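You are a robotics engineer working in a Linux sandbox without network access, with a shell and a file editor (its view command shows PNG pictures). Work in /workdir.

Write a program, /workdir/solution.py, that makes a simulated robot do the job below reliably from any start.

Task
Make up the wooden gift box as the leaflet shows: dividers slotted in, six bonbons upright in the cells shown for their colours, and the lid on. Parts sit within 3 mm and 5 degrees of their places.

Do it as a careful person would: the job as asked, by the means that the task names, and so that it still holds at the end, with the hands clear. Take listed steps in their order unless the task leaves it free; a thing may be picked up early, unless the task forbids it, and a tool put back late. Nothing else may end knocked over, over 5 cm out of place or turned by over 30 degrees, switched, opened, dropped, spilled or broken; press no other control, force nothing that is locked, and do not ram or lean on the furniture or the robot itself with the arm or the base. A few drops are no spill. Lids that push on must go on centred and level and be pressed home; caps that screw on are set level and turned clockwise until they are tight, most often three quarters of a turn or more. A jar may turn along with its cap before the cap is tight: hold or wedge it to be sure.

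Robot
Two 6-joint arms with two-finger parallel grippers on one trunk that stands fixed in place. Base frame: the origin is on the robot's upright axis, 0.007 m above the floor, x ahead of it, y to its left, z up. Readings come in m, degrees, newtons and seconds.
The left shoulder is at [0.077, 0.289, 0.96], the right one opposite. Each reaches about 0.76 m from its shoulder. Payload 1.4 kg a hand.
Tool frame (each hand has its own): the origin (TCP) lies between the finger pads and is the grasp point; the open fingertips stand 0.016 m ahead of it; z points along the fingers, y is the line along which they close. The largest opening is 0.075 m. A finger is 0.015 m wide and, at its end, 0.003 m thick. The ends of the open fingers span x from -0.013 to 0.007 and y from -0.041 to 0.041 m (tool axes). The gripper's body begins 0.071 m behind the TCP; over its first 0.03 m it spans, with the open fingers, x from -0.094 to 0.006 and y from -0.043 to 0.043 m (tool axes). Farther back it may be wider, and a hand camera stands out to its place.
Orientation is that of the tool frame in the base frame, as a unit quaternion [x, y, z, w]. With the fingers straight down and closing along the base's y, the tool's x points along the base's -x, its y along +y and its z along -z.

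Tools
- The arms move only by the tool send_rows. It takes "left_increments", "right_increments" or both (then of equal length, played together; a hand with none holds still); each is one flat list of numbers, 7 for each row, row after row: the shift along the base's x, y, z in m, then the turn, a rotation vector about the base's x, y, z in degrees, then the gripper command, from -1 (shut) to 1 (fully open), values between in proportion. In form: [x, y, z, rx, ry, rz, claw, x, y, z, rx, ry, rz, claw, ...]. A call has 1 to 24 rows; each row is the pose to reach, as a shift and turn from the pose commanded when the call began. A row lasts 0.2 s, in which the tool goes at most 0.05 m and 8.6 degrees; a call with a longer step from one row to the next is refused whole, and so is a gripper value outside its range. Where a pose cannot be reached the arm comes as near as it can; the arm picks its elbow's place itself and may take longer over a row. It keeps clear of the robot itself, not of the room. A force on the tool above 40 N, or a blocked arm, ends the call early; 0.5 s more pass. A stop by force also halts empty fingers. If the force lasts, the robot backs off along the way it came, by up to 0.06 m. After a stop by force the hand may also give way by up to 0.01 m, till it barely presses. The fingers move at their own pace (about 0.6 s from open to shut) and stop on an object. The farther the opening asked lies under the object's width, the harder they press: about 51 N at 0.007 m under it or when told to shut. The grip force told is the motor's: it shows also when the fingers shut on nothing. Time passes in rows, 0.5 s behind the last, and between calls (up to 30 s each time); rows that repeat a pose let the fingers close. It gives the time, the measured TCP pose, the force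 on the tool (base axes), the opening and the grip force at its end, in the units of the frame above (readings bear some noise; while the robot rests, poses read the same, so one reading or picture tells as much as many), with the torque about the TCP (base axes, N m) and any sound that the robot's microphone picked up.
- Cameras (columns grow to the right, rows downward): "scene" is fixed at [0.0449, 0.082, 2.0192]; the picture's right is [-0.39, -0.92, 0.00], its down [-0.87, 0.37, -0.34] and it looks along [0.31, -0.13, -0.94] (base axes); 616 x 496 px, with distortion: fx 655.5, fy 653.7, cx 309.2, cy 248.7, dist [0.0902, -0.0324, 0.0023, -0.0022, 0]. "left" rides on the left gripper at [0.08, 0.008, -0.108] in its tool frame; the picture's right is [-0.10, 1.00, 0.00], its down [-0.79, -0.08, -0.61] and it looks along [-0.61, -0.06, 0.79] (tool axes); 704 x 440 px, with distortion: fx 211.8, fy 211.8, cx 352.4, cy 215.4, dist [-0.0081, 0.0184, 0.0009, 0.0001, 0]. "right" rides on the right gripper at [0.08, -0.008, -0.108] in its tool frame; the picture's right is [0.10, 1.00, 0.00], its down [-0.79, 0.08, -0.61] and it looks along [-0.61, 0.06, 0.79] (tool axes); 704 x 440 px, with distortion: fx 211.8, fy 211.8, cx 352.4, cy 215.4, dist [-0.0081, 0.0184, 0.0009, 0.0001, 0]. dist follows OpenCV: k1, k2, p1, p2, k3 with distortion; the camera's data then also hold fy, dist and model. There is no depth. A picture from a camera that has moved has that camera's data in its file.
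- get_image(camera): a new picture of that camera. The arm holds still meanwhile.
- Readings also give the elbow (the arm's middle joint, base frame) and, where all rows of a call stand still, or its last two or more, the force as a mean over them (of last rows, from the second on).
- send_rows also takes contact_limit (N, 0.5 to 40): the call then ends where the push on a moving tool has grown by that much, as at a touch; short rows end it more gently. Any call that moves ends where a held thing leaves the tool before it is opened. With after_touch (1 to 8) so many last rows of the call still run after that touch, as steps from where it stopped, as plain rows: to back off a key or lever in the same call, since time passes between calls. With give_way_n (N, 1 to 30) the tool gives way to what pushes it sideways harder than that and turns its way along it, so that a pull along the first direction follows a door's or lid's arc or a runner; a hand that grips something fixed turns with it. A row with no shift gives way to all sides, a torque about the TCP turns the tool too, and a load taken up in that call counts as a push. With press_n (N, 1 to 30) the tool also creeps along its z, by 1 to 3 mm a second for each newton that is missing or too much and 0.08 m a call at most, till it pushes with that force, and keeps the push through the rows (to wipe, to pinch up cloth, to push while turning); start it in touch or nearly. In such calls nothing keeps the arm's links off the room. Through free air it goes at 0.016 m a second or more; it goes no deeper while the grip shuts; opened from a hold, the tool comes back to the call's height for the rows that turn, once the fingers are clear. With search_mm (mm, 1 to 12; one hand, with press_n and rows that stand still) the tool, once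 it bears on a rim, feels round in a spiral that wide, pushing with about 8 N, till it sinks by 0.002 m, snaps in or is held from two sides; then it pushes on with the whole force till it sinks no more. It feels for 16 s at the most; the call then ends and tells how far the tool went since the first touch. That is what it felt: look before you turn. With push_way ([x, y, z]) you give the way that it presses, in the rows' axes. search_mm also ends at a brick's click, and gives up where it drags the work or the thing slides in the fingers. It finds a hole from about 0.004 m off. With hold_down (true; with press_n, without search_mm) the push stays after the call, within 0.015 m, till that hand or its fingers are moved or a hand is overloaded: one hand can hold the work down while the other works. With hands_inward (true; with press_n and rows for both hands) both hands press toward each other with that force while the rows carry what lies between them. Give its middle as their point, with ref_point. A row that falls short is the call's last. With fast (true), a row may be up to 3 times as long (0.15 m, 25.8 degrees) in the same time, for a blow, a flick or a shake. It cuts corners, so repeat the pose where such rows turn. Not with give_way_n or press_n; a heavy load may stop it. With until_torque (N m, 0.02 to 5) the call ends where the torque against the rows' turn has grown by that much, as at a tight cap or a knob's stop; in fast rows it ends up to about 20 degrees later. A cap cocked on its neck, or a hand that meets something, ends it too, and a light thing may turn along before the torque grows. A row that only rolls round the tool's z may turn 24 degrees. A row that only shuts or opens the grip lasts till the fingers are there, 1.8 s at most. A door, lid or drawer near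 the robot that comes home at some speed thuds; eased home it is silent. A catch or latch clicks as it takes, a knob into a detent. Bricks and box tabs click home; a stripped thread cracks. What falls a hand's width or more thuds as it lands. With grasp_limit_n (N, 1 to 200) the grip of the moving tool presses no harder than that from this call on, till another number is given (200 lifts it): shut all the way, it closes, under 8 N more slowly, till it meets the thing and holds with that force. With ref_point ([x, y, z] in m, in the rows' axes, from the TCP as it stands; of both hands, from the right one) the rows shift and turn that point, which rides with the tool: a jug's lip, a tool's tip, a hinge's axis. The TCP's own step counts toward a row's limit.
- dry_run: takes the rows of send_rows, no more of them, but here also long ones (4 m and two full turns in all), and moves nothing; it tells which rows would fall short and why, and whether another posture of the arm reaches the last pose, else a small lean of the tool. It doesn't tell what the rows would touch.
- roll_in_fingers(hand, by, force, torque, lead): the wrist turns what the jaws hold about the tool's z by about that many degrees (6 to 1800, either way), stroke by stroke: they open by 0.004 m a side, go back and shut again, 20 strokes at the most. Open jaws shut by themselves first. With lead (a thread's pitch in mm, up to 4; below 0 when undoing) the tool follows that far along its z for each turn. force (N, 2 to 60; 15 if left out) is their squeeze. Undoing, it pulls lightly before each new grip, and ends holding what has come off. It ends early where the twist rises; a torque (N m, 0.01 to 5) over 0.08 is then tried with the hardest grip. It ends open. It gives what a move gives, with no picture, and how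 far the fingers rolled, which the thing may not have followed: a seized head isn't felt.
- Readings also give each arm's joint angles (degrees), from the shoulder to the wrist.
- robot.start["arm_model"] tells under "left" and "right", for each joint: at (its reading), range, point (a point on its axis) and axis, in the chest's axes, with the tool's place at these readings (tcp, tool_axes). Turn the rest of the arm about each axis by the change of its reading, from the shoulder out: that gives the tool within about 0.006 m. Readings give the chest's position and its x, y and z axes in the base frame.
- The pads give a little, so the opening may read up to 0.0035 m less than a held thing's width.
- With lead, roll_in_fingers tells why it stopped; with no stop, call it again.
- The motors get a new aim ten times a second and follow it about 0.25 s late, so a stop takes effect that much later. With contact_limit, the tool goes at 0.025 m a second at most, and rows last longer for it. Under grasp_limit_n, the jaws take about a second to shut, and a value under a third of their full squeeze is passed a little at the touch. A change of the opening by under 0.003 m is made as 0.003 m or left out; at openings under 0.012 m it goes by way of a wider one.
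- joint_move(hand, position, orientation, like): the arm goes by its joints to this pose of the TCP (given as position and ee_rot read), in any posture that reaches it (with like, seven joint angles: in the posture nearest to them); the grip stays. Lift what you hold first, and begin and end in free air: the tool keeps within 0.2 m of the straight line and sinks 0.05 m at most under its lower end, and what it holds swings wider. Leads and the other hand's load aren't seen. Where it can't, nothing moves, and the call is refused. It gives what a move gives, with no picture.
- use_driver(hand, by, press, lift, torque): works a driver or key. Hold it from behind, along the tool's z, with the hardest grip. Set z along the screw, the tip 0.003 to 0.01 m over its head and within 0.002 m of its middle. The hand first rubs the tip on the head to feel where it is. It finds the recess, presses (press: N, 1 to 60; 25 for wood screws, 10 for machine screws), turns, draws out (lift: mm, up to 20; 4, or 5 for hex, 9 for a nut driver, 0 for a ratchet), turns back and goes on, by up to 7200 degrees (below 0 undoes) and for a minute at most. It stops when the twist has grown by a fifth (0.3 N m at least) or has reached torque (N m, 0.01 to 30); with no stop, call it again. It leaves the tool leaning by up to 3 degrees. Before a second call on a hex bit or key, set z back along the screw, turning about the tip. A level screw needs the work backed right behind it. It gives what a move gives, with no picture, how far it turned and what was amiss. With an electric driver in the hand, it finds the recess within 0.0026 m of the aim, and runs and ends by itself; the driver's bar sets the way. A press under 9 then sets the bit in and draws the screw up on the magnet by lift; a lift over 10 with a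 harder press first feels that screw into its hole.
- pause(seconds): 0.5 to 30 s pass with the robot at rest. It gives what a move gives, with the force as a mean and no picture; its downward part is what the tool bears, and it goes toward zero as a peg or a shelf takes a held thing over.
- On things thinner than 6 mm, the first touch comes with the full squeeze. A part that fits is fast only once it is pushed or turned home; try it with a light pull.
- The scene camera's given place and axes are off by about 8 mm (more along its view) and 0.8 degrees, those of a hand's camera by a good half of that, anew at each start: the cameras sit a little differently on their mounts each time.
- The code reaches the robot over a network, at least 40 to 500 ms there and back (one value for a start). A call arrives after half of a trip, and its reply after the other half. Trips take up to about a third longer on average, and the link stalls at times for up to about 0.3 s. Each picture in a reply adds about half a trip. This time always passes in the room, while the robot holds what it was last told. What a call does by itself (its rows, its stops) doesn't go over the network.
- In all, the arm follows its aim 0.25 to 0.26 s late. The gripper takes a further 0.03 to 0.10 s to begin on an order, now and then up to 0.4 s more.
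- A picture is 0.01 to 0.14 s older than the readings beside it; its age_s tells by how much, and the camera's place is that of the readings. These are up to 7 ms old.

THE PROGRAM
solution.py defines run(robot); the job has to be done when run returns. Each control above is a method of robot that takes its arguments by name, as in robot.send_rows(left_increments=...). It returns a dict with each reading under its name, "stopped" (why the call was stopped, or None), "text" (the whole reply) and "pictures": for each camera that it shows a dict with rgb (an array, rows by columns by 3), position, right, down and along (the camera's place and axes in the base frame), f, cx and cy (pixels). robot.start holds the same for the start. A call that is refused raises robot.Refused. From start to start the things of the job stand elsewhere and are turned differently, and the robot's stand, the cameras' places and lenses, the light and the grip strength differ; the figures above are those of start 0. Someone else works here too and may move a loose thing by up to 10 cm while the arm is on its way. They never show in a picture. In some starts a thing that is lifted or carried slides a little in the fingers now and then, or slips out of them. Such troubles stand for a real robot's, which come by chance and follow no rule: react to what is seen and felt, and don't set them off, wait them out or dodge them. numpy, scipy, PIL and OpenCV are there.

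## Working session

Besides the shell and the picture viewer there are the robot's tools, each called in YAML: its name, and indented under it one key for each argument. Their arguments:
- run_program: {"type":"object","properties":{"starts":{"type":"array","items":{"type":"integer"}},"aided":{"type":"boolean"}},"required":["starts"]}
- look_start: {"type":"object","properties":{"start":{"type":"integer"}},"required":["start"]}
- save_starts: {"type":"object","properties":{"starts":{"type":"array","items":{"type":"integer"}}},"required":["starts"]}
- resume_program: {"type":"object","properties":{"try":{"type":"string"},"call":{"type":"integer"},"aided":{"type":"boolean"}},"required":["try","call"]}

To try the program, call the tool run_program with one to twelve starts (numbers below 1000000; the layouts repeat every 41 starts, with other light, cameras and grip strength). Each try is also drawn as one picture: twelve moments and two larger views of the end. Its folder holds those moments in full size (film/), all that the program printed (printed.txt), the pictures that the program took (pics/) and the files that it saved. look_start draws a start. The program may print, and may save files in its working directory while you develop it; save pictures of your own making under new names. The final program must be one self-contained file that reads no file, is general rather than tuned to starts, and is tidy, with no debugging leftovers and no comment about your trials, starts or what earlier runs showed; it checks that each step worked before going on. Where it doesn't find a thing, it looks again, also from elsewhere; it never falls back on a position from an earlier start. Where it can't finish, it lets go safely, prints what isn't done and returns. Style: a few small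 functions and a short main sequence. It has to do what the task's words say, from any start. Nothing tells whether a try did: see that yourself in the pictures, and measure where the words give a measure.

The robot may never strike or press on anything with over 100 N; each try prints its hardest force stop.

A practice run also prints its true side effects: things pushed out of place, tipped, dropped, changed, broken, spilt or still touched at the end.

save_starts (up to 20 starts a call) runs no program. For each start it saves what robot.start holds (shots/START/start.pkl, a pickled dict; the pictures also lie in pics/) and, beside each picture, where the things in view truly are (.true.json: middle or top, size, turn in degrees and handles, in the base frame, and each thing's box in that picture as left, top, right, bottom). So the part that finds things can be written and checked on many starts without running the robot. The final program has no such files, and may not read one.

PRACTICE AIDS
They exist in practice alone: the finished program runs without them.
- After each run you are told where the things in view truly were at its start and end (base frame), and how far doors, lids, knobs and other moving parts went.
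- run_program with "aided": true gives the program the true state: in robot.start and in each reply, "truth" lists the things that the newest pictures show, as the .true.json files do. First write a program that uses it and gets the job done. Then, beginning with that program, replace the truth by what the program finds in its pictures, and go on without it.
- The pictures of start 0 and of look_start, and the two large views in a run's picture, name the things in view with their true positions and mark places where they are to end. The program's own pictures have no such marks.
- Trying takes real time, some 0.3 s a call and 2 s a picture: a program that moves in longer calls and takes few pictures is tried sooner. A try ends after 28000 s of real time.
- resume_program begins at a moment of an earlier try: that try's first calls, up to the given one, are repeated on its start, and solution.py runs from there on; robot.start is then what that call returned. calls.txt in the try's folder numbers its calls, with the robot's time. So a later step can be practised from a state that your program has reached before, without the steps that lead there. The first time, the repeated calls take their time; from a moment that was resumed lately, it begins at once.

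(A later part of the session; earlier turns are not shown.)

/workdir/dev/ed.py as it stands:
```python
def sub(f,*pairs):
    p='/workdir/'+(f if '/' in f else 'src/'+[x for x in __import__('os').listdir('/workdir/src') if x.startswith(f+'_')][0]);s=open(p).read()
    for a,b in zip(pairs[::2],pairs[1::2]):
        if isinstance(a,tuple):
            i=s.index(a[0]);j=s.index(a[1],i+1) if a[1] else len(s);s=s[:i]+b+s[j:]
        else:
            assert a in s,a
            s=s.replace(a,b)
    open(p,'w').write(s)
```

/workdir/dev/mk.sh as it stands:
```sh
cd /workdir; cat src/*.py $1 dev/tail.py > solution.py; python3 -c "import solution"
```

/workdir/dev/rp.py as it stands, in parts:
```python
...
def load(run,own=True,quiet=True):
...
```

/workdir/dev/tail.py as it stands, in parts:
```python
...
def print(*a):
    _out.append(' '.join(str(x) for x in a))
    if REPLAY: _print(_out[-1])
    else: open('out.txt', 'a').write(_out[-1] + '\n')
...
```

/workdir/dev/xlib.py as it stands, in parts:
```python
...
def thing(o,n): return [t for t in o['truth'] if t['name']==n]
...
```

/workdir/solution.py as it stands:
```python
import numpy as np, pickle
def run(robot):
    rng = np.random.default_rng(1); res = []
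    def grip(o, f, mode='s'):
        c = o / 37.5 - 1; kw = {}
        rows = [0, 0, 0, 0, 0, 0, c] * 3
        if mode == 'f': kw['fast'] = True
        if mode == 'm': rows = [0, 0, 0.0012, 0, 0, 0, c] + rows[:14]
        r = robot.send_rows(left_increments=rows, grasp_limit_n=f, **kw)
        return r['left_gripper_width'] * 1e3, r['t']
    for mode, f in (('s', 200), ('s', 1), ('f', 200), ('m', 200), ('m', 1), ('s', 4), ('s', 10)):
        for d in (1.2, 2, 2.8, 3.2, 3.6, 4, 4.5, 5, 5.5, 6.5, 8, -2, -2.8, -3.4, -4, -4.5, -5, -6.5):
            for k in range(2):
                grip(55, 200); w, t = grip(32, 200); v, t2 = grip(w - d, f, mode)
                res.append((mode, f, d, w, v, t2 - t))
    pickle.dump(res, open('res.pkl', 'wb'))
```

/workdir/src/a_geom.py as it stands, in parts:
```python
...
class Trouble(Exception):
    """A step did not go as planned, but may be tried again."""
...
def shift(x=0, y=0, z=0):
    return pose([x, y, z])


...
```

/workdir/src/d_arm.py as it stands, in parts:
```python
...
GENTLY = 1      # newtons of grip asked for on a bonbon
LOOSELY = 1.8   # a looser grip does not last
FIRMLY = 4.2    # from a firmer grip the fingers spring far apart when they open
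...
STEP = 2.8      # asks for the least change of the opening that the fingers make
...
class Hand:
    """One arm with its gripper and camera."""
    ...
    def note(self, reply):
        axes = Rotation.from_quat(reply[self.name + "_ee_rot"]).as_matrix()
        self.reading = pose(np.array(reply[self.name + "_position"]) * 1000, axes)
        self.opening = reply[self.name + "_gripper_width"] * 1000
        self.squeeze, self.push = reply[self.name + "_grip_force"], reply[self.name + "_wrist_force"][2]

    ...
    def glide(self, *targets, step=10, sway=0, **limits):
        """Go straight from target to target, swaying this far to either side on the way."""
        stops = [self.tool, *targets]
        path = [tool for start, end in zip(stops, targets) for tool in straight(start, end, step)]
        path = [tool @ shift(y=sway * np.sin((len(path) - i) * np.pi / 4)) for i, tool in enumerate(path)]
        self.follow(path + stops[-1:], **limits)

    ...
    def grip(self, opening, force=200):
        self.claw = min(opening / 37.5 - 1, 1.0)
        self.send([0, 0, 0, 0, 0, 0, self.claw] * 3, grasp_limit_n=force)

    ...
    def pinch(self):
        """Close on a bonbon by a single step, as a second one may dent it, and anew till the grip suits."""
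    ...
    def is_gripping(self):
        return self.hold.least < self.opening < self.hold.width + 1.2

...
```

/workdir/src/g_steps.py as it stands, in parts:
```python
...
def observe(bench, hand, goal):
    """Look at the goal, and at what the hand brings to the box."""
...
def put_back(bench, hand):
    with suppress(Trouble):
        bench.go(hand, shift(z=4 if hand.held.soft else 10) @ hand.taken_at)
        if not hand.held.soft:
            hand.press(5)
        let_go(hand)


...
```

View /workdir/tmp/a.png

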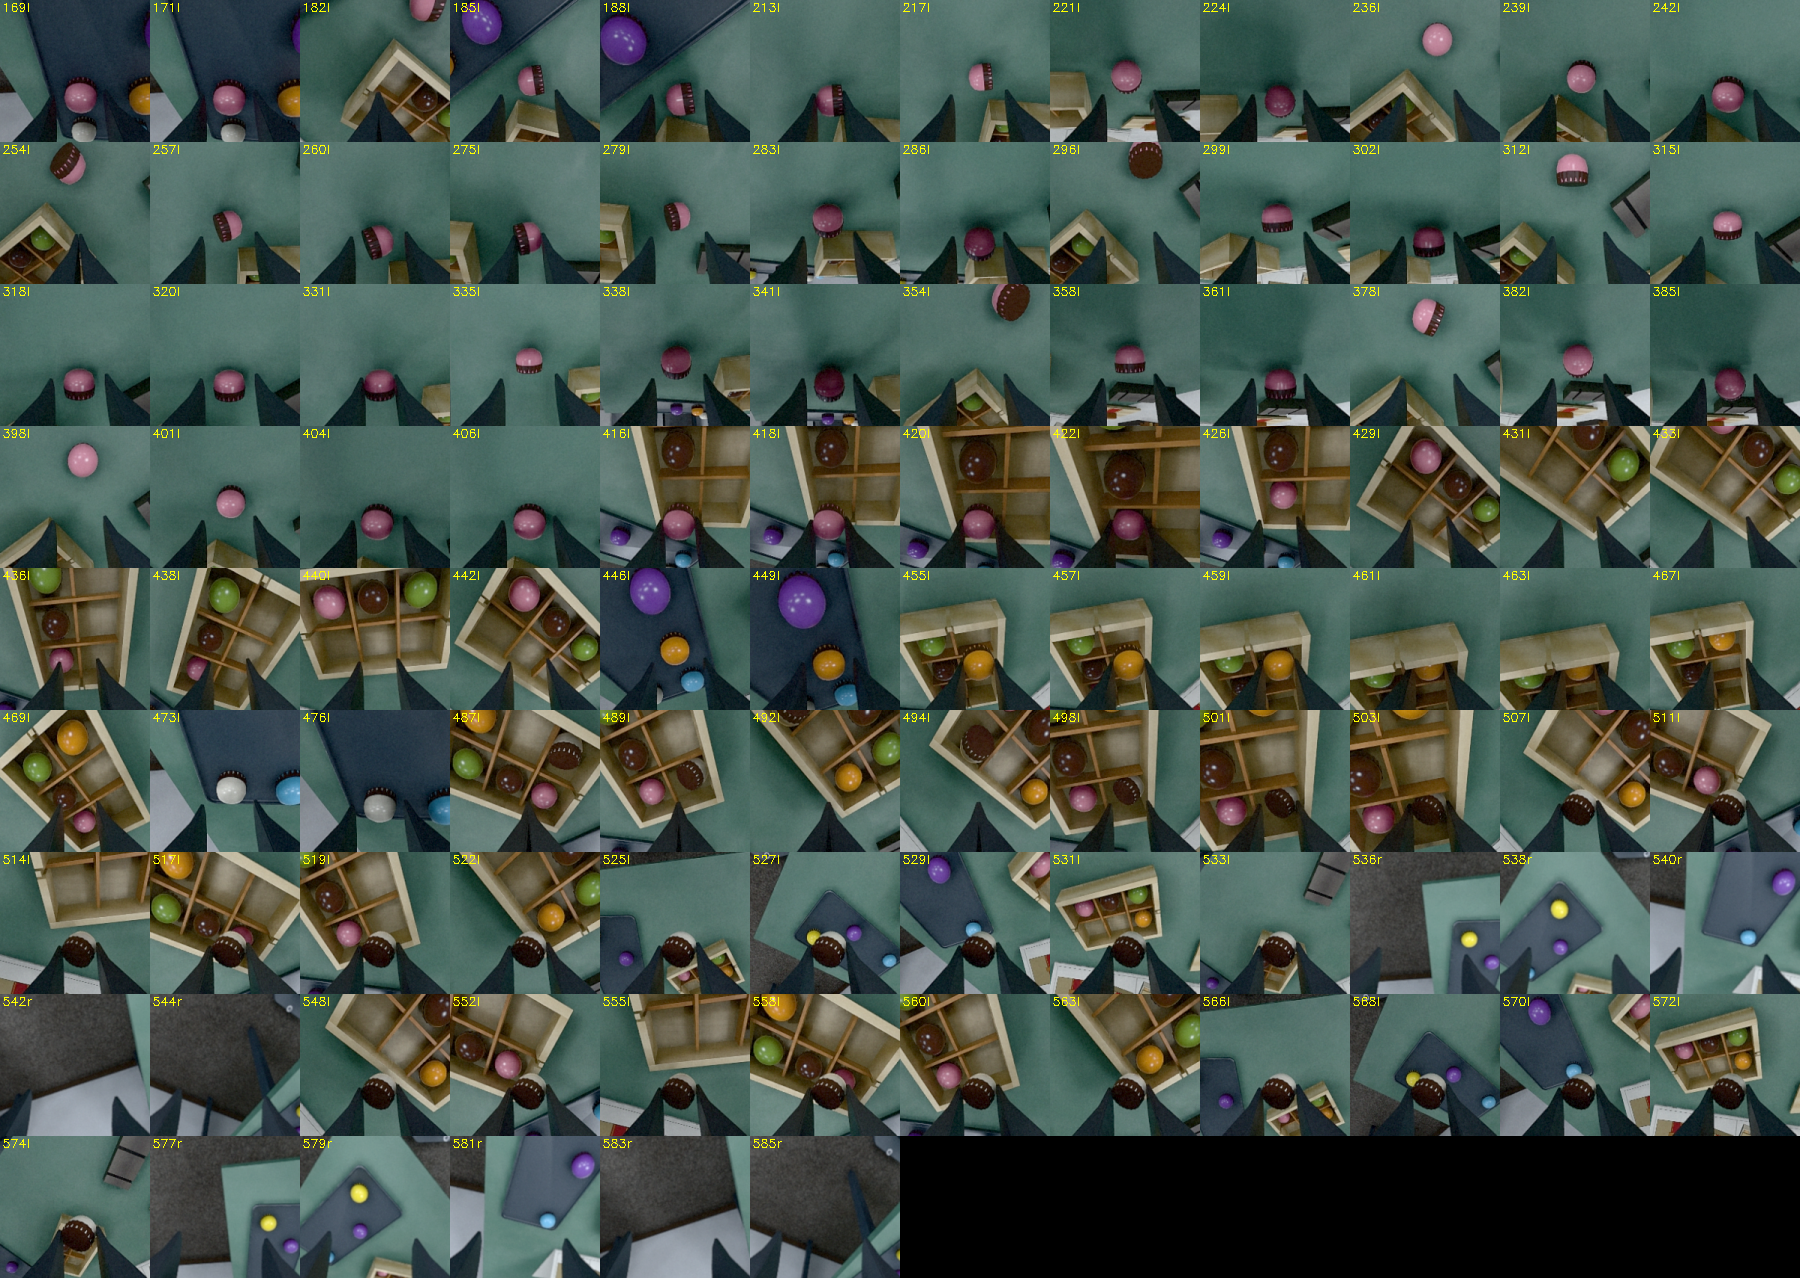

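```bash
cd /workdir; cat dev/x7.py | cut -c1-200; grep -n "CELL_X\|FINGER_PROFILE" src/b_shapes.py src/a_geom.py src/c_vision.py | head; cat > dev/t178.py <<'E'
import glob,pickle,re,sys
for f in sorted(glob.glob('/workdir/runs/0[4-9]*/out.txt')):
    P=[(int(m[1]),m[2]) for m in re.finditer(r' PICK #(\d+) tipped bonbon (\w+)',open(f).read())]
    if not P: continue
    try: s,L=pickle.load(open(f[:-7]+'log.pkl','rb'))
    except Exception: continue
    o=[]
    for n,h in P:
        for name,kw,r in L[n:n+60]:
            if kw.get('grasp_limit_n',200)<10 and kw[h+'_increments'][6]==-1: o.append('%.1f/%.1f'%(r[h+'_gripper_width']*1e3,r[h+'_grip_force'])); break
    print(f[14:26],' '.join(o))
E
timeout 500 python3 dev/t178.py
cat > dev/x16.py <<'E'


def run(robot):
    r = robot.start
    hand = Hand.__new__(Hand); hand.robot, hand.name, hand.side = robot, 'left', 1
    hand.errors = np.zeros(6); hand.note(r); hand.command, hand.sag = hand.reading, np.zeros(3); hand.claw = SNUG / 37.5 - 1
    print(hand.opening, hand.squeeze, r['left_wrist_force'], hand.reading[:3, 3])
    hand.glide(shift(z=16) @ hand.tool)
    print(hand.opening, hand.squeeze, hand.push, hand.reading[:3, 3])
    hand.glide(shift(z=36) @ hand.tool)
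    print(hand.opening, hand.squeeze, hand.push, hand.reading[:3, 3])
E
cat src/*.py dev/x16.py > solution.py
```

```text
_pick0, _dropped = pick, set()
def pick(bench, thing, plan):
    _pick0(bench, thing, plan)
    if thing.round and thing.name not in _dropped:
        _dropped.add(thing.name); hand = plan.hand; _rng = np.random.default_rng(int(hand.reading[0, 3] * 10) + REC.n)
        share = _rng.uniform(0, 1.05)
        goal = (bench.box.pose @ thing.seat)[:3, 3]
        x, y, _ = hand.tool[:3, 3] + share * (goal - hand.tool[:3, 3])
        tilt = np.degrees(np.arcsin(plan.hold.tool[0, 2]))
        for _ in range(300):
            tool = hand_pose(x, y, bench.table + 62, _rng.uniform(-110, 110), _rng.choice([-25, 55]))
            if slack(hand.side, tool) > 3: break
        else: tool = pose([x, y, bench.table + 76], hand.tool[:3, :3])
        bench.go(hand, tool, 90)
        hand.grip(40, GENTLY); hand.grip(0, GENTLY)
        print(' DROP', thing.name, '%.2f' % share)
        raise Trouble("test drop")
src/b_shapes.py:20:CELL_X, CELL_Y = 44.4, 22.45        # middle of a corner cell
src/b_shapes.py:206:FINGER_PROFILE = along(finger_edges(0), step=1)[0] * [1, 0, 1]
046_start238 24.4/1.8 28.8/2.0
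047_start235 28.3/2.7 27.3/6.1
047_start238 28.8/1.6
048_start243 25.2/1.6 28.1/3.5 28.1/3.5 28.1/3.5
048_start245 
048_start246 23.9/5.8 28.8/4.6 28.8/4.6 28.8/4.6 28.8/4.6 28.8/4.6 27.7/5.8
049_start254 28.0/4.7 28.3/0.7 28.3/0.7 28.3/0.7 28.3/0.7 28.3/0.7 28.3/0.7 27.8/3.4Traceback (most recent call last):
  File "/workdir/dev/t178.py", line 10, in <module>
    if kw.get('grasp_limit_n',200)<10 and kw[h+'_increments'][6]==-1: o.append('%.1f/%.1f'%(r[h+'_gripper_width']*1e3,r[h+'_grip_force'])); break
                                          ~~^^^^^^^^^^^^^^^^^
KeyError: 'right_increments'
```

resume_program:
  try: "081_start362"
  call: 503
  aided: true

```text
start 362: the program ran to its end; ended at 1234 s after 2 calls; force stops 0; side effects: bonbon vanilla is still touched; picture: runs/085_start362/film.png
truly, at the start (base frame, m): wooden gift box middle [0.471, 0.181, 0.765], turned 121.0 degrees; long divider middle [0.334, 0.417, 0.766], turned 36.0 degrees; short divider middle [0.357, 0.385, 0.766], turned 36.0 degrees; short divider middle [0.38, 0.352, 0.766], turned 36.0 degrees; brown bonbon middle [0.361, 0.01, 0.761], turned 91.0 degrees; purple bonbon middle [0.419, 0.01, 0.761], turned 91.0 degrees; green bonbon middle [0.419, -0.048, 0.761], turned 91.0 degrees; orange bonbon middle [0.477, 0.011, 0.761], turned 91.0 degrees; pink bonbon middle [0.477, -0.047, 0.761], turned 91.0 degrees; white bonbon middle [0.535, -0.046, 0.761], turned 91.0 degrees; gift box lid middle [0.495, 0.461, 0.759], turned -67.0 degrees; slat rack middle [0.357, 0.385, 0.754], turned -54.0 degrees; yellow bonbon middle [0.361, -0.048, 0.761], turned 91.0 degrees; bonbon dish middle [0.448, -0.018, 0.749], turned -89.0 degrees; blue bonbon middle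 [0.535, 0.012, 0.761], turned 91.0 degrees; gift box leaflet middle [0.729, 0.297, 0.877], turned -88.0 degrees
truly, at the end (base frame, m): wooden gift box middle [0.46, 0.186, 0.765], turned 122.0 degrees; long divider middle [0.46, 0.186, 0.759], turned -58.0 degrees; short divider middle [0.471, 0.167, 0.759], turned 33.0 degrees; short divider middle [0.448, 0.205, 0.759], turned 32.0 degrees; brown bonbon middle [0.441, 0.174, 0.762], turned 121.0 degrees; purple bonbon middle [0.419, 0.01, 0.761], turned 91.0 degrees; green bonbon middle [0.416, 0.21, 0.762], turned 31.0 degrees; orange bonbon middle [0.455, 0.236, 0.762], turned 45.0 degrees; pink bonbon middle [0.463, 0.137, 0.762], turned 134.0 degrees; white bonbon middle [0.499, 0.166, 0.799], turned 122.0 degrees; gift box lid middle [0.495, 0.461, 0.759], turned -67.0 degrees; blue bonbon middle [0.535, 0.012, 0.761], turned 91.0 degrees; bonbon dish middle [0.448, -0.018, 0.749], turned -89.0 degrees; yellow bonbon middle [0.361, -0.048, 0.761], turned 91.0 degrees; gift box leaflet middle [0.729, 0.297, 0.877], turned -88.0 degrees; slat rack middle [0.357, 0.385, 0.754], turned -54.0 degrees
31.099999999999998 0.7 [-1.7, 0.6, 5.5] [498.7 162.3 779.9]
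31.099999999999998 1.6 -0.3 [497.2 162.2 788.6]
31.099999999999998 1.4 -1.0 [495.5 161.7 818.7]
```

```bash
cd /workdir/dev; PYTHONPATH=. python3 - <<'E'
from ed import sub
sub('d', ('    def pinch(self):', '    def is_gripping'), '''    def pinch(self):
        """Close on a bonbon by a single step, as a second one may dent it, and anew till the grip suits."""
        start = self.hold.width + STEP
        for _ in range(15):
            if 0.7 < abs(self.opening - start) < 2.5:   # so small a change is made by way of a wider opening
                self.grip(max(self.opening, start) + STEP)
            self.grip(start)
            if self.push > 4:                           # fingertips that drag on something close with a jerk
                self.glide(shift(z=min(self.push + 1, 8)) @ self.tool)
            start = self.opening
            self.grip(start - STEP, GENTLY)
            if LOOSELY < self.squeeze < FIRMLY:
                self.grip(0, GENTLY)
                return
            if self.opening < self.hold.least:
                break
            start += self.squeeze / FIRMNESS - 1
        self.grip(self.hold.width + STEP)

''', 'SNUG = 31.2 ', 'FIRMNESS = 2.4  # newtons by which the grip grows with each mm\nSNUG = 31.2 ')
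sub('g', '''        observe(bench, hand, thing)
        if (inv(thing.pose) @ hand.tool @ hand.grasp)[2, 3] > 3.5:
            raise Trouble(f"the fingers do not get down to the {thing.name}")
''', '''        if thing in bench.parts:    # on a tipped bonbon any grip will do
            observe(bench, hand, thing)
            if (inv(thing.pose) @ hand.tool @ hand.grasp)[2, 3] > 3.5:
                raise Trouble(f"the fingers do not get down to the {thing.name}")
''', '''                    put_back(bench, hand)
                hand.held = None
''', '''                    put_back(bench, hand)
                hand.held = None
        else:
            hand.grip(75)
''')
E
cd ..; sed -n '1,12p' src/d_arm.py; grep -n "def pinch" -A24 src/d_arm.py; cat > dev/x18.py <<'E'


_ib, _off, _rng = insert_bonbon, set(), np.random.default_rng()
def insert_bonbon(bench, hand, seat):
    if hand.held.name not in _off:
        _off.add(hand.held.name); seat = seat @ shift(x=_rng.choice([-1, 1]) * _rng.uniform(2.8, 4.2))
    _ib(bench, hand, seat)
E
cat >> dev/tail.py <<'E'
_pinch = Hand.pinch
def _pinch2(hand):
    n = REC.n; _pinch(hand)
    print(' PINCH #%d' % n, ' '.join('%.1f/%.1f' % (r[hand.name + '_gripper_width'] * 1e3, r[hand.name + '_grip_force']) for _, _, r in REC.log[n:]))
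Hand.pinch = _pinch2
E
sh dev/mk.sh dev/x18.py; cat dev/r
```

```text
# -------------------------------------------------------------------------------------- arms

DOWN = turn(y=180)
REACH = 510     # from the shoulder to the wrist's first joint
GENTLY = 1      # newtons of grip asked for on a bonbon
LOOSELY = 1.8   # a looser grip does not last
FIRMLY = 4.2    # from a firmer grip the fingers spring far apart when they open
FIRMNESS = 2.4  # newtons by which the grip grows with each mm
SNUG = 31.2     # the opening that just clears a bonbon
STEP = 2.8      # asks for the least change of the opening that the fingers make


196:    def pinch(self):
197-        """Close on a bonbon by a single step, as a second one may dent it, and anew till the grip suits."""
198-        start = self.hold.width + STEP
199-        for _ in range(15):
200-            if 0.7 < abs(self.opening - start) < 2.5:   # so small a change is made by way of a wider opening
201-                self.grip(max(self.opening, start) + STEP)
202-            self.grip(start)
203-            if self.push > 4:                           # fingertips that drag on something close with a jerk
204-                self.glide(shift(z=min(self.push + 1, 8)) @ self.tool)
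205-            start = self.opening
206-            self.grip(start - STEP, GENTLY)
207-            if LOOSELY < self.squeeze < FIRMLY:
208-                self.grip(0, GENTLY)
209-                return
210-            if self.opening < self.hold.least:
211-                break
212-            start += self.squeeze / FIRMNESS - 1
213-        self.grip(self.hold.width + STEP)
214-
215-    def is_gripping(self):
216-        return self.hold.least < self.opening < self.hold.width + 1.2
217-
218-    def view(self, picture, reading):
219-        tool = skewing(self.side, reading, self.errors) @ reading
220-        return View(picture, tool @ self.mount, self.cast).without(tool, gripper_hulls(self.opening))
#!/bin/sh
cd /workdir; dev/b $1 | sed -E 's/(lo|sh)[0-9]+ 0\.[0-9](\/[0-9.]+)?; //g; s/[a-z]{2}[0-9]+ [01]\.[0-9](\/([01]\.[0-9]|2\.[0-5]))?; /./g'
```

run_program:
  starts: [359,362,209,334]
  aided: true

```text
start 359: the program ran to its end; ended at 824 s after 455 calls; force stops 0; side effects: gift box is still touched; gift long is still touched; picture: runs/086_start359/film.png
truly, at the start (base frame, m): wooden gift box middle [0.46, 0.11, 0.757], turned -169.0 degrees; long divider middle [0.344, 0.286, 0.758], turned -27.0 degrees; short divider middle [0.326, 0.251, 0.758], turned -27.0 degrees; short divider middle [0.308, 0.215, 0.758], turned -27.0 degrees; brown bonbon middle [0.334, -0.027, 0.754], turned 90.0 degrees; purple bonbon middle [0.392, -0.027, 0.754], turned 90.0 degrees; green bonbon middle [0.392, -0.085, 0.754], turned 90.0 degrees; orange bonbon middle [0.45, -0.027, 0.754], turned 90.0 degrees; pink bonbon middle [0.45, -0.085, 0.754], turned 90.0 degrees; white bonbon middle [0.508, -0.085, 0.754], turned 90.0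 degrees; gift box lid middle [0.492, 0.391, 0.752], turned 97.0 degrees; slat rack middle [0.326, 0.251, 0.746], turned -117.0 degrees; bonbon dish middle [0.421, -0.056, 0.741], turned -90.0 degrees; yellow bonbon middle [0.334, -0.085, 0.754], turned 90.0 degrees; blue bonbon middle [0.508, -0.027, 0.754], turned 90.0 degrees; gift box leaflet middle [0.721, 0.174, 0.87], turned -93.0 degrees
truly, at the end (base frame, m): wooden gift box middle [0.275, 0.39, 0.954], turned 175.0 degrees; long divider middle [0.273, 0.389, 0.949], turned -5.0 degrees; short divider middle [0.253, 0.391, 0.955], turned -91.0 degrees; short divider middle [0.295, 0.387, 0.942], turned -91.0 degrees; brown bonbon middle [0.334, -0.027, 0.754], turned 90.0 degrees; purple bonbon middle [0.392, -0.027, 0.754], turned 90.0 degrees; green bonbon middle [0.322, 0.414, 0.932], turned 99.0 degrees; orange bonbon middle [0.45, -0.027, 0.754], turned 90.0 degrees; pink bonbon middle [0.45, -0.085, 0.754], turned 90.0 degrees; white bonbon middle [0.508, -0.085, 0.754], turned 90.0 degrees; gift box lid middle [0.492, 0.391, 0.752], turned 97.0 degrees; slat rack middle [0.326, 0.251, 0.746], turned -117.0 degrees; yellow bonbon middle [0.334, -0.085, 0.754], turned 90.0 degrees; bonbon dish middle [0.421, -0.056, 0.741], turned -90.0 degrees; price rail middle [0.574, 0.716, 0.763], turned 3.0 degrees
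 bonbon, brown bonbon, pink bonbon, orange bonbon, white bonbon, purple bonbon, lid
END calls 455 pics 93 t 824.1 cpu 91

start 362: the program ran to its end; ended at 1640 s after 774 calls; force stops 0; side effects: none; picture: runs/086_start362/film.png
truly, at the start (base frame, m): wooden gift box middle [0.471, 0.181, 0.765], turned 121.0 degrees; long divider middle [0.334, 0.417, 0.766], turned 36.0 degrees; short divider middle [0.357, 0.385, 0.766], turned 36.0 degrees; short divider middle [0.38, 0.352, 0.766], turned 36.0 degrees; brown bonbon middle [0.361, 0.01, 0.761], turned 91.0 degrees; purple bonbon middle [0.419, 0.01, 0.761], turned 91.0 degrees; green bonbon middle [0.419, -0.048, 0.761], turned 91.0 degrees; orange bonbon middle [0.477, 0.011, 0.761], turned 91.0 degrees; pink bonbon middle [0.477, -0.047, 0.761], turned 91.0 degrees; white bonbon middle [0.535, -0.046, 0.761], turned 91.0 degrees; gift box lid middle [0.495, 0.461, 0.759], turned -67.0 degrees; slat rack middle [0.357, 0.385, 0.754], turned -54.0 degrees; yellow bonbon middle [0.361, -0.048, 0.761], turned 91.0 degrees; bonbon dish middle [0.448, -0.018, 0.749], turned -89.0 degrees; blue bonbon middle [0.535, 0.012, 0.761], turned 91.0 degrees; gift box leaflet middle [0.729, 0.297, 0.877], turned -88.0 degrees
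truly, at the end (base frame, m): wooden gift box middle [0.462, 0.184, 0.765], turned 127.0 degrees; gift box lid middle [0.463, 0.184, 0.793], turned -53.0 degrees; slat rack middle [0.357, 0.385, 0.754], turned -53.0 degrees; yellow bonbon middle [0.361, -0.048, 0.761], turned 91.0 degrees; gift box leaflet middle [0.729, 0.297, 0.877], turned -88.0 degrees
pink bonbon 0.4, orange bonbon 0.6, white bonbon 0.6, purple bonbon 1.4, lid 0.2
END calls 774 pics 221 t 1640.3 cpu 105

start 209: the program ran to its end; ended at 1543 s after 693 calls; force stops 0; side effects: none; picture: runs/086_start209/film.png
truly, at the start (base frame, m): wooden gift box middle [0.562, -0.027, 0.75], turned 174.0 degrees; long divider middle [0.451, 0.264, 0.751], turned 6.0 degrees; short divider middle [0.455, 0.224, 0.751], turned 6.0 degrees; short divider middle [0.459, 0.184, 0.751], turned 6.0 degrees; brown bonbon middle [0.35, -0.123, 0.747], turned 86.0 degrees; purple bonbon middle [0.407, -0.127, 0.747], turned 86.0 degrees; green bonbon middle [0.403, -0.185, 0.747], turned 86.0 degrees; orange bonbon middle [0.465, -0.131, 0.747], turned 86.0 degrees; pink bonbon middle [0.461, -0.189, 0.747], turned 86.0 degrees; white bonbon middle [0.519, -0.193, 0.747], turned 86.0 degrees; gift box lid middle [0.61, 0.178, 0.744], turned -120.0 degrees; yellow bonbon middle [0.345, -0.181, 0.747], turned 86.0 degrees; bonbon dish middle [0.434, -0.158, 0.734], turned -94.0 degrees; blue bonbon middle [0.523, -0.136, 0.747], turned 86.0 degrees; slat rack middle [0.455, 0.224, 0.739], turned -84.0 degrees
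truly, at the end (base frame, m): wooden gift box middle [0.43, 0.029, 0.75], turned -89.0 degrees; gift box lid middle [0.43, 0.028, 0.778], turned -89.0 degrees; yellow bonbon middle [0.345, -0.181, 0.747], turned 86.0 degrees; slat rack middle [0.455, 0.225, 0.739], turned -85.0 degrees; bonbon dish middle [0.434, -0.158, 0.734], turned -94.0 degrees; blue bonbon middle [0.523, -0.136, 0.747], turned 86.0 degrees
pink bonbon 0.4, orange bonbon 0.5, white bonbon 2.2, purple bonbon 0.7, lid 0.3
END calls 693 pics 206 t 1543.4 cpu 115

start 334: the program ran to its end; ended at 1812 s after 956 calls; force stops 0; side effects: none; picture: runs/086_start334/film.png
truly, at the start (base frame, m): wooden gift box middle [0.384, 0.113, 0.763], turned 172.0 degrees; long divider middle [0.278, 0.37, 0.764], turned -11.0 degrees; short divider middle [0.27, 0.33, 0.764], turned -11.0 degrees; short divider middle [0.263, 0.291, 0.764], turned -11.0 degrees; brown bonbon middle [0.314, -0.033, 0.76], turned 94.0 degrees; purple bonbon middle [0.372, -0.03, 0.76], turned 94.0 degrees; green bonbon middle [0.375, -0.088, 0.76], turned 94.0 degrees; orange bonbon middle [0.43, -0.026, 0.76], turned 94.0 degrees; pink bonbon middle [0.433, -0.084, 0.76], turned 94.0 degrees; white bonbon middle [0.491, -0.08, 0.76], turned 94.0 degrees; gift box lid middle [0.5, 0.367, 0.758], turned 80.0 degrees; slat rack middle [0.27, 0.33, 0.752], turned -101.0 degrees; blue bonbon middle [0.488, -0.022, 0.76], turned 94.0 degrees; bonbon dish middle [0.402, -0.057, 0.747], turned -86.0 degrees; yellow bonbon middle [0.317, -0.091, 0.76], turned 94.0 degrees; gift box leaflet middle [0.739, 0.199, 0.876], turned -98.0 degrees
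truly, at the end (base frame, m): wooden gift box middle [0.379, 0.126, 0.763], turned 167.0 degrees; gift box lid middle [0.38, 0.125, 0.791], turned -13.0 degrees; slat rack middle [0.27, 0.33, 0.752], turned -101.0 degrees; yellow bonbon middle [0.317, -0.091, 0.76], turned 94.0 degrees; bonbon dish middle [0.402, -0.057, 0.747], turned -86.0 degrees; price rail middle [0.583, 0.695, 0.769], turned 2.0 degrees
pink bonbon 1.1, orange bonbon 0.7, white bonbon 2.4, purple bonbon 1.6, lid 0.3
END calls 956 pics 263 t 1812.2 cpu 111
```

```bash
cd /workdir; grep -n "" runs/086_start359/out.txt | sed -n '/PICK.*green/,$p' | cut -c1-330 | head -70
```

```text
38: PICK #107 green bonbon left at [389.4 -78.5 733.3] tilt 20 yaw -12 to yaw 12 roll 8
39:  #111 green bonbon [ 1.   1.4 21.2 -0.2  0.  -0.4] q 1.00 F [-2  2  0] z 5.9
40:  #114 green bonbon [-0.  -0.3 -0.6 -0.2  0.2  0.1] q 0.91 F [1 0 1] z 5.8
41:   #116 TEXT ["left joints allow a turn about the tool's z of: [160.0, -80.0]", 'stopped in row 3 (left hand): the held thing left the tool; the commanded pose is now the measured one']
42: PINCH #114 30.9/0.1 28.2/2.5 28.2/2.4
43:  #120 [-2.4 -3.2 49.1  0.3 -0.4 -0.2] T[-2.9 -3.  48.5] 1 q 1.00 0.81 slid [-1.1  1.4  0.1] F-1 w28.2
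44:  #122 [ 1.9 -1.9 52.5 -0.1 -0.3  0. ] T[ 1.4 -1.8 52.5] 1 q 0.99 0.88 slid [-1.1  1.4  0.1] F0 w28.2
45:  #124 [-3.3  1.6 22.5 -0.1 -0.2  0.1] T[-3.1  1.1 22.5] 1 q 1.00 0.80 slid [-1.1  1.4  0.1] F1 w28.2
46:  #126 [-2.5  0.6 21.7  0.1 -0.   0. ] T[-2.4 -0.1 21.5] 1 q 1.00 0.80 slid [-1.1  1.4  0.1] F0 w28.2
47:  #128 [-3.2 -0.7  1.7 -0.3 -0.  -0. ] T[-3.5 -0.9  1.5] 1 q 0.99 0.00 slid [-1.1  1.4  0.1] F1 w28.2
48:  #130 [-3.4 -0.5  3.2 -0.3 -0.1 -0. ] T[-3.5 -0.9  3.5] 1 q 1.00 0.00 slid [-1.1  1.4  0.1] F0 w28.2
49:  #137 box [  14.8   -4.1   51.1   14.9   20.2 -116.7] q 0.99 F [-2  0  0] z 0.1
50: SEAT #137 green bonbon 4.0 [-3.8 -0.8] T[-3.5 -0.9  0.5] 0 0.97
51: PICK #137 green bonbon left at [476.3 157.1 735.8] tilt 15 yaw 11 to yaw 11 roll 8
52:  #141 green bonbon [-2.1 -2.1 36.9 -0.2 -0.5 -0.7] q 0.00 F [ 0 -1  0] z 4.8
53:  #144 green bonbon [ 1.2 -0.9 14.5  0.  -0.3 -0.4] q 0.00 F [0 0 0] z 4.8
54:  #146 green bonbon [ 0.3  1.3 14.7 -0.2 -0.1 -0.1] q 0.00 F [0 0 1] z 4.8
55:  #148 green bonbon [ 0.3  1.3 13.9 -0.2 -0.  -0. ] q 0.00 F [0 0 0] z 4.7
56:  #150 green bonbon [ 0.2 -0.6 14.6 -0.2  0.  -0.1] q 0.00 F [-1  0  1] z 4.7
57:  #152 green bonbon [-0.6  0.8  0.4 -0.3  0.1 -0.1] q 0.00 F [0 1 2] z 4.7
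58: PINCH #152 31.2/0.0 28.5/1.1 32.4/0.0 32.4/0.1 29.4/0.1 32.7/0.1 32.7/0.0 29.7/0.0 32.7/0.0 32.7/0.1 29.7/0.2 32.7/0.1 32.7/0.1 29.7/0.0 32.7/0.0 32.7/0.0 29.7/0.0 32.7/0.2 32.7/0.1 29.7/0.0 32.4/0.0 32.4/0.0 29.4/0.0 32.4/0.1 32.4/0.1 29.4/0.1 32.4/0.1 32.4/0.0 29.4/0.1 32.7/0.1 32.7/0.0 29.7/0.0 32.7/0.1 32.7/0.1 29.7/0.1 
59:  #200 [-4.6  1.4 47.6 -0.3 -0.1  1.1] T[-5.   2.7  0.5] 0 q 1.00 0.08 slid [0.5 1.9 0. ] F0 w29.4
60:  #202 [-1.7  1.  48.5 -0.1 -0.   0.3] T[-5.   2.7  0.5] 0 q 1.00 0.09 slid [0.5 1.9 0. ] F1 w29.4
61:  #204 [ 1.5 -0.3 21.9  0.2  0.  -0. ] T[-5.   2.7  0.5] 0 q 1.00 0.29 slid [0.5 1.9 0. ] F1 w29.4
62:  #206 [-0.3  1.2  1.7  0.   0.1 -0.1] T[-4.2  1.5  0.5] 0 q 1.00 0.00 slid [0.5 1.9 0. ] F0 w29.4
63:  #208 [ 0.8  0.5  3.2  0.1  0.1 -0.1] T[-4.2  1.5  0.5] 0 q 1.00 0.46 slid [0.5 1.9 0. ] F1 w29.4
64:  #210 [ 0.6  0.6  1.9 -0.  -0.  -0. ] T[-4.2  1.5  0.5] 0 q 0.99 0.00 slid [0.5 1.9 0. ] F0 w29.4
65:  #217 box [  20.6  -20.9   51.3   10.2   17.3 -117.8] q 0.98 F [-2  1  0] z -0.4
66: SEAT #217 green bonbon 4.5 [-4.2  0.7] T[-4.3  0.6  0.5] 0 0.97
67: PICK #217 green bonbon left at [479.5 155.7 735.1] tilt 15 yaw 10 to yaw 10 roll 8
68:  #221 green bonbon [-1.7 -2.6 38.4 -0.2 -0.2 -0.7] q 0.00 F [-1  1  0] z 4.8
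69:  #224 green bonbon [ 0.3 -0.8 15.4 -0.  -0.1 -0.3] q 0.00 F [ 0 -1  1] z 4.7
70:  #226 green bonbon [ 0.6  0.5 -0.6 -0.1  0.  -0.3] q 0.00 F [0 1 1] z 4.9
71: PINCH #226 33.0/0.1 33.0/0.0 33.0/0.1 30.0/0.1 33.3/0.1 33.3/0.0 30.3/0.0 33.6/0.1 33.6/0.1 30.6/0.1 33.6/0.1 33.6/0.0 30.6/0.1 33.6/0.2 33.6/0.2 30.6/0.0 33.6/0.1 33.6/0.0 30.6/0.1 33.6/0.2 33.6/0.0 30.6/0.1 33.6/0.2 33.6/0.1 30.6/0.1 33.6/0.1 33.6/0.0 30.6/0.1 33.6/0.0 33.6/0.0 30.6/0.0 33.6/0.1 33.6/0.1 30.6/0.0 33.6/0.0 
72:Trying again: the fingers have missed the green bonbon
73: BACK #274
74:  #280 box [  20.7  -14.2   45.5    9.4   17.8 -116.7] q 0.99 F [2 0 0] z 0.4
75: SEEK #280 gr [479 158] ('gr', [477, 154, 98], 'boxed') 1.23 t0 ('T', [485, 146, 755], 0)
76: PICK #280 green bonbon left at [477.4 154.2 736.2] tilt 25 yaw 9 to yaw 9 roll 8
77:  #284 green bonbon [-1.  -0.8 35.6  0.  -0.2 -0.7] q 0.00 F [0 2 1] z 5.6
78:  #287 green bonbon [-0.2 -1.7 15.3  0.1 -0.2 -0.4] q 0.00 F [ 0 -1  0] z 5.3
79:  #289 green bonbon [ 0.8 -0.1 14.1  0.1 -0.2 -0.2] q 0.00 F [0 0 0] z 5.3
80:  #291 green bonbon [-0.4  1.1 -0.4  0.2 -0.1 -0.2] q 0.00 F [-2  1  1] z 5.6
81: PINCH #291 31.5/0.0 28.5/0.6 32.1/0.0 32.1/0.1 29.1/0.0 32.1/0.1 32.1/0.0 29.1/0.1 32.1/0.1 32.1/0.0 29.1/0.0 32.1/0.0 32.1/0.0 29.1/0.1 32.4/0.0 32.4/0.1 29.4/0.0 32.4/0.1 32.4/0.0 29.4/0.1 32.4/0.0 32.4/0.0 29.4/0.0 32.4/0.2 32.4/0.0 29.4/0.2 32.4/0.0 32.4/0.1 29.4/0.1 32.4/0.1 32.4/0.0 29.4/0.0 32.4/0.0 32.4/0.1 29.4/0.1 
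82:  #339 [-1.5 -1.1 47.6  0.  -0.3  1. ] T[-5.1  1.9  0.5] 0 q 0.99 0.33 slid [-0.5  0.4 -0.1] F0 w29.4
83:  #341 [-0.9  2.5 48.6  0.  -0.   0.3] T[-5.1  1.9  0.5] 0 q 0.99 0.54 slid [-0.5  0.4 -0.1] F1 w29.4
84:  #343 [ 1.8  0.9 22.9  0.  -0.1  0.1] T[-5.1  1.9  0.5] 0 q 1.00 0.24 slid [-0.5  0.4 -0.1] F1 w29.4
85:  #345 [ 0.3  0.3  1.9  0.2  0.  -0.1] T[-5.3  1.   0.5] 0 q 0.99 0.00 slid [-0.5  0.4 -0.1] F0 w29.4
86:  #352 box [ 14.8  20.8  47.7  -1.9  25.6 -27.6] q 0.98 F [2 0 0] z 0.5
87: SEAT #352 green bonbon 5.0 [-4.9  0.6] T[-4.3  0.8  0.5] 0 0.97
88: PICK #352 green bonbon left at [479.8 152.4 736.1] tilt 25 yaw 7 to yaw 7 roll 8
89:  #356 green bonbon [-0.9 -2.4 37.7 -0.3 -0.3 -0.8] q 0.00 F [0 0 0] z 5.5
90:  #359 green bonbon [ 0.8 -2.2 16.  -0.3 -0.1 -0.4] q 0.00 F [0 0 1] z 5.6
91:  #361 green bonbon [-1.7 -0.5 13.5  0.1  0.5 -0.1] q 0.00 F [-2  1  0] z 5.6
92:  #363 green bonbon [ 1.1  0.1 15.  -0.1  0.2  0.1] q 0.00 F [-2  0  0] z 5.5
93:  #365 green bonbon [ 1.   0.2 13.6 -0.2  0.2  0.1] q 0.00 F [1 0 1] z 5.6
94:  #367 green bonbon [-0.   0.4  1.2 -0.   0.2 -0. ] q 0.00 F [-2  0  2] z 5.1
95: PINCH #367 33.0/0.0 33.0/0.1 30.0/0.1 33.0/0.0 33.0/0.1 30.0/0.1 33.0/0.0 33.0/0.1 30.0/0.0 33.0/0.0 33.0/0.1 30.0/0.1 33.0/0.1 33.0/0.1 30.0/0.0 33.0/0.0 33.0/0.1 30.0/0.0 33.0/0.1 33.0/0.1 30.0/0.1 33.0/0.0 33.0/0.1 30.0/0.0 33.0/0.1 33.0/0.0 30.0/0.1 33.0/0.0 33.0/0.1 30.0/0.0 32.4/0.0 32.4/0.1 29.4/0.0 32.1/0.1 32.1/0.0 
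96:Trying again: the fingers have missed the green bonbon
97: BACK #414
98:Trying again: the box is not where it was
99: BACK #420
100:Trying again: the box is not where it was
101: BACK #425
102:Trying again: the box is not where it was
103: BACK #430
104:Trying again: the box is not where it was
105: BACK #434
106:Trying again: the box is not where it was
107: BACK #438
```

```bash
cd /workdir; for s in 362 209 334; do echo == $s; grep -E "PINCH|^Trying|^Stop" runs/086_start$s/out.txt | cut -c1-200; done
```

```text
== 362
 PINCH #115 30.8/0.1 27.6/5.3 31.8/0.1 29.0/1.8 31.8/0.1 28.3/3.0 28.3/2.6
 PINCH #147 31.5/0.1 28.7/1.4 32.9/0.1 30.1/0.1 28.0/3.4 28.0/3.8
 PINCH #186 31.1/0.0 27.6/4.3 31.8/0.1 29.0/1.4 33.9/0.0 30.8/0.0 27.6/4.2 31.5/0.1 28.0/3.1 28.0/3.0
 PINCH #221 31.1/0.1 28.3/2.5 28.3/2.1
 PINCH #262 31.5/0.1 29.0/2.2 29.0/2.4
 PINCH #292 31.8/0.1 29.0/1.1 32.9/0.0 32.9/0.0 29.7/0.1 33.3/0.0 33.3/0.0 30.1/0.1 33.3/0.1 33.3/0.1 30.1/0.1 33.3/0.0 33.3/0.1 30.1/0.1 33.3/0.1 33.3/0.1 30.1/0.1 33.3/0.0 33.3/0.0 30.1/0.0 33.3/0.0
Trying again: the fingers have missed the pink bonbon
 PINCH #357 31.5/0.0 29.0/1.2 32.5/0.0 32.5/0.1 29.7/0.7 32.5/0.1 32.5/0.1 29.7/0.1 32.5/0.0 32.5/0.1 29.7/0.2 32.5/0.0 32.5/0.0 29.7/0.3 32.5/0.1 32.5/0.0 29.7/0.1 32.5/0.0 32.5/0.0 29.7/0.4 32.5/0.0
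Trying again: the fingers have missed the pink bonbon
 PINCH #422 31.5/0.1 28.7/1.5 31.8/0.1 31.8/0.0 29.0/1.2 31.8/0.0 31.8/0.0 29.0/1.0 31.8/0.1 31.8/0.1 29.0/0.6 31.8/0.1 31.8/0.0 29.0/1.0 32.2/0.0 32.2/0.0 29.0/0.5 32.2/0.1 32.2/0.0 29.0/0.3 32.2/0.0
 PINCH #505 31.5/0.1 28.0/3.2 28.0/3.1
 PINCH #545 30.8/0.1 28.3/1.9 28.3/2.1
 PINCH #591 31.1/0.1 28.0/3.7 28.0/4.0
 PINCH #624 30.8/0.1 27.6/4.7 31.8/0.1 28.0/3.4 28.0/2.9
 PINCH #673 31.1/0.1 27.6/4.0 27.6/4.6
 PINCH #703 30.8/0.0 28.3/2.6 28.3/2.6
== 209
 PINCH #133 31.0/0.1 28.5/2.5 28.5/2.9
 PINCH #164 31.0/0.1 28.2/2.4 28.2/2.8
 PINCH #203 31.4/0.0 28.8/1.3 33.9/0.1 30.7/0.0 27.8/4.9 31.7/0.2 28.2/3.4 28.2/2.5
 PINCH #240 31.4/0.0 28.8/1.7 33.6/0.1 30.7/0.0 27.5/5.3 31.7/0.0 28.2/3.3 28.2/3.3
 PINCH #293 31.4/0.1 28.2/4.1 28.2/4.3
 PINCH #332 31.0/0.2 27.8/4.0 27.8/4.4
 PINCH #383 30.7/0.1 27.8/4.9 31.7/0.1 28.2/2.9 28.2/3.3
 PINCH #419 31.0/0.0 28.5/1.9 28.5/2.5
 PINCH #475 31.4/0.1 27.8/3.5 27.8/3.6
 PINCH #501 31.0/0.0 27.8/5.8 33.0/0.1 29.8/0.2 34.9/0.1 32.0/0.0 28.5/2.7 28.5/3.5
 PINCH #537 31.4/0.0 28.8/1.6 32.6/0.3 32.6/0.1 29.8/0.1 33.0/0.1 33.0/0.0 30.1/0.0 32.6/0.1 32.6/0.0 29.8/0.0 33.0/0.0 33.0/0.0 29.8/0.2 32.6/0.0 32.6/0.1 29.8/0.4 32.6/0.0 32.6/0.0 29.8/0.5 32.3/0.1
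Trying again: the fingers have missed the purple bonbon
 PINCH #599 31.0/0.1 28.5/2.4 28.2/2.8
== 334
 PINCH #115 31.0/0.0 28.4/2.3 28.4/2.6
 PINCH #141 31.4/0.1 28.1/2.6 28.1/3.0
 PINCH #176 31.0/0.0 27.7/2.7 27.7/3.2
 PINCH #211 30.7/0.0 27.4/4.5 31.4/0.1 27.7/2.1 27.7/2.6
 PINCH #262 31.0/0.0 27.7/3.8 27.7/4.2
 PINCH #290 30.7/0.1 28.1/2.8 28.1/2.8
 PINCH #338 30.7/0.2 27.7/3.8 27.7/4.3
 PINCH #370 31.4/0.1 28.7/1.7 32.3/0.0 32.3/0.1 29.7/0.3 32.7/0.0 32.7/0.1 29.7/0.0 32.7/0.0 32.7/0.0 29.7/0.1 32.7/0.0 32.7/0.0 29.7/0.1 32.7/0.1 32.7/0.1 29.7/0.0 32.7/0.0 32.7/0.0 29.7/0.0 32.3/0.1
Trying again: the fingers have missed the orange bonbon
 PINCH #433 31.4/0.0 28.7/1.5 32.7/0.1 32.7/0.1 29.7/0.0 33.0/0.1 33.0/0.3 30.0/0.0 33.0/0.1 33.0/0.0 30.0/0.0 33.0/0.2 33.0/0.1 30.0/0.1 33.0/0.2 33.0/0.0 30.0/0.0 33.0/0.1 33.0/0.0 30.0/0.0 33.0/0.1
Trying again: the fingers have missed the orange bonbon
 PINCH #492 31.0/0.0 28.4/2.6 28.4/2.0
 PINCH #536 31.0/0.0 27.7/3.2 27.7/3.1
 PINCH #590 31.7/0.0 28.1/2.4 28.1/2.8
 PINCH #626 31.4/0.0 28.7/0.9 33.7/0.0 30.7/0.0 28.1/2.3 28.1/2.8
 PINCH #684 31.4/0.0 28.1/3.6 28.1/3.5
 PINCH #712 31.0/0.0 27.7/4.3 31.7/0.0 29.0/1.1 32.7/0.1 32.7/0.1 29.7/0.1 33.0/0.0 33.0/0.0 30.0/0.0 33.0/0.1 33.0/0.0 30.0/0.1 33.0/0.1 33.0/0.1 30.0/0.2 33.0/0.1 33.0/0.1 30.0/0.1 32.7/0.0 32.7/0.2
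Trying again: the fingers have missed the purple bonbon
 PINCH #772 31.7/0.0 29.0/1.7 32.0/0.1 32.0/0.0 29.0/0.8 32.0/0.1 32.0/0.1 29.0/0.1 32.0/0.0 32.0/0.0 29.0/0.7 32.0/0.1 32.0/0.1 29.0/0.6 32.0/0.0 32.0/0.0 29.0/1.0 32.0/0.0 32.0/0.0 29.0/0.6 32.0/0.0
Trying again: the fingers have missed the purple bonbon
 PINCH #837 30.7/0.0 28.1/2.7 28.1/2.7
 PINCH #880 31.4/0.0 28.7/2.0 28.7/1.7
```

```bash
cd /workdir; python3 dev/w.py 086_start359 409 422 | cut -c1-200; grep -n "def finger_edges" -A16 src/b_shapes.py
```

```text
409 3 claw 29.3 1 w 29.1 g 0.2 F [0.2, -0.8, 0.2] z 769.1
410 3 claw 34.0 200 w 32.1 g 0.0 F [0.0, 0.1, 0.7] z 769.3
411 3 claw 31.2 200 w 32.1 g 0.0 F [0.7, -0.1, 0.7] z 769.3
412 3 claw 29.3 1 w 29.1 g 0.3 F [0.1, 0.0, 0.6] z 769.1
413 3 claw 31.2 200 w 31.8 g 0.0 F [-0.1, 0.3, 0.8] z 769.3
414 3 claw 31.2 1 w 31.8 g 0.1 F [0.2, 0.5, -0.1] z 769.3
415 15 claw 31.2  w 31.8 g 0.1 F [1.5, -1.1, -1.2] z 814.1
416 3 claw 75.0 200 w 33.3 g 0.1 F [0.4, 1.2, -1.1] z 816.8
417 3 claw 75.0 200 w 75.0 g 0.1 F [-0.5, 0.2, -0.6] z 952.4
418 20 claw 75.0  w 33.6 g 0.1 F [-0.5, -0.3, -1.0] z 813.4
419 20 claw 75.0  w 33.6 g 0.0 F [2.3, -2.3, -1.7] z 810.0
421 4 claw 75.0  w 33.6 g 0.1 F [-1.5, 1.1, -1.4] z 813.7
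422 3 claw 75.0 200 w 33.9 g 0.0 F [3.0, -2.1, -1.4] z 815.2
190:def finger_edges(opening):
191-    chains = [finger_corners(opening, side)[::side] for side in (-1, 1)]
192-    return [edge for chain in chains for edge in zip(chain, chain[1:])]
193-
194-
195-def gripper_hulls(opening):
196-    """What the gripper hides from its camera, as convex pieces in the tool frame."""
197-    hulls = [grid([-94, 6], [-52, 52], [-71, -88]), grid([-60, 6], [-60, 60], [-59, -71])]
198-    for side in (-1, 1):
199-        corners = finger_corners(max(opening, 0), side)
200-        root = np.array([(-68, 0, -60), (6, 0, -60), (6, 26, -48), (6, 27, -66)]) + [0, opening / 2, 0]
201-        hulls += [corners[:5], np.vstack([corners[[0, 2, 4, 5]], root * [1, side, 1]])]
202-    return hulls
203-
204-
205-BOX, LID = box_shape(), lid_shape()
206-FINGER_PROFILE = along(finger_edges(0), step=1)[0] * [1, 0, 1]
```

```bash
cd /workdir/dev; PYTHONPATH=. python3 - <<'E'
from ed import sub
sub('d', ('    def pinch(self):', '    def is_gripping'), '''    def pinch(self, in_cell):
        """Close on a bonbon by a single step, as a second one may dent it, and anew till the grip suits."""
        openings = [self.hold.width + STEP]
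        for _ in range(15):
            for opening in openings:
                self.grip(opening)
            if self.push > 4:       # fingertips that drag on something close with a jerk
                self.glide(shift(z=min(self.push + 1, 8)) @ self.tool)
            start = self.opening
            self.grip(start - STEP, GENTLY)
            if self.squeeze > FIRMLY:
                openings = [self.opening + STEP + 1]
            elif self.squeeze > LOOSELY:
                self.grip(0, GENTLY)
                return
            elif self.opening < self.hold.least or in_cell and self.squeeze > BARELY:
                return
            elif in_cell:
                openings = [self.opening + STEP]
            else:                   # a slightly narrower start can only be had by way of a wide one
                openings = [self.spread, start - 1 + self.squeeze / FIRMNESS]

''', 'LOOSELY = 1.8   # a looser grip does not last\n', 'BARELY = 0.45   # the least grip that can be told from none\nLOOSELY = 1.8   # from a looser grip the fingers, told to shut, take another step\n')
sub('g', '''        else:
            hand.grip(75)
''', '''        elif hand.squeeze > BARELY:
            hand.grip(75)
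''', '''            hand.grip(0, GENTLY if hand.held.soft else 200)
''', '''            if hand.squeeze < BARELY:
                hand.grip(0, GENTLY if hand.held.soft else 200)
''', '''        hand.pinch()
        hand.held = bonbon''', '''        hand.pinch(in_cell=True)
        hand.held = bonbon''', '''        hand.pinch()
    else:
        hand.grip(0)
    if not hand.is_gripping():
        hand.grip(hand.spread, GENTLY)
''', '''        hand.pinch(in_cell=thing.home is bench.box)
    else:
        hand.grip(0)
    if hand.squeeze < BARELY or not hand.is_gripping():
        if hand.squeeze > BARELY:
            hand.grip(hand.spread, GENTLY)
''', '''    hand.grip(hand.spread)
    bench.go(''', '''    if boxed:
        hand.grip(hand.spread + 8)
    hand.grip(hand.spread)
    bench.go(''')
E
cd ..; sh dev/mk.sh dev/x18.py
```

```text
(no output)
```

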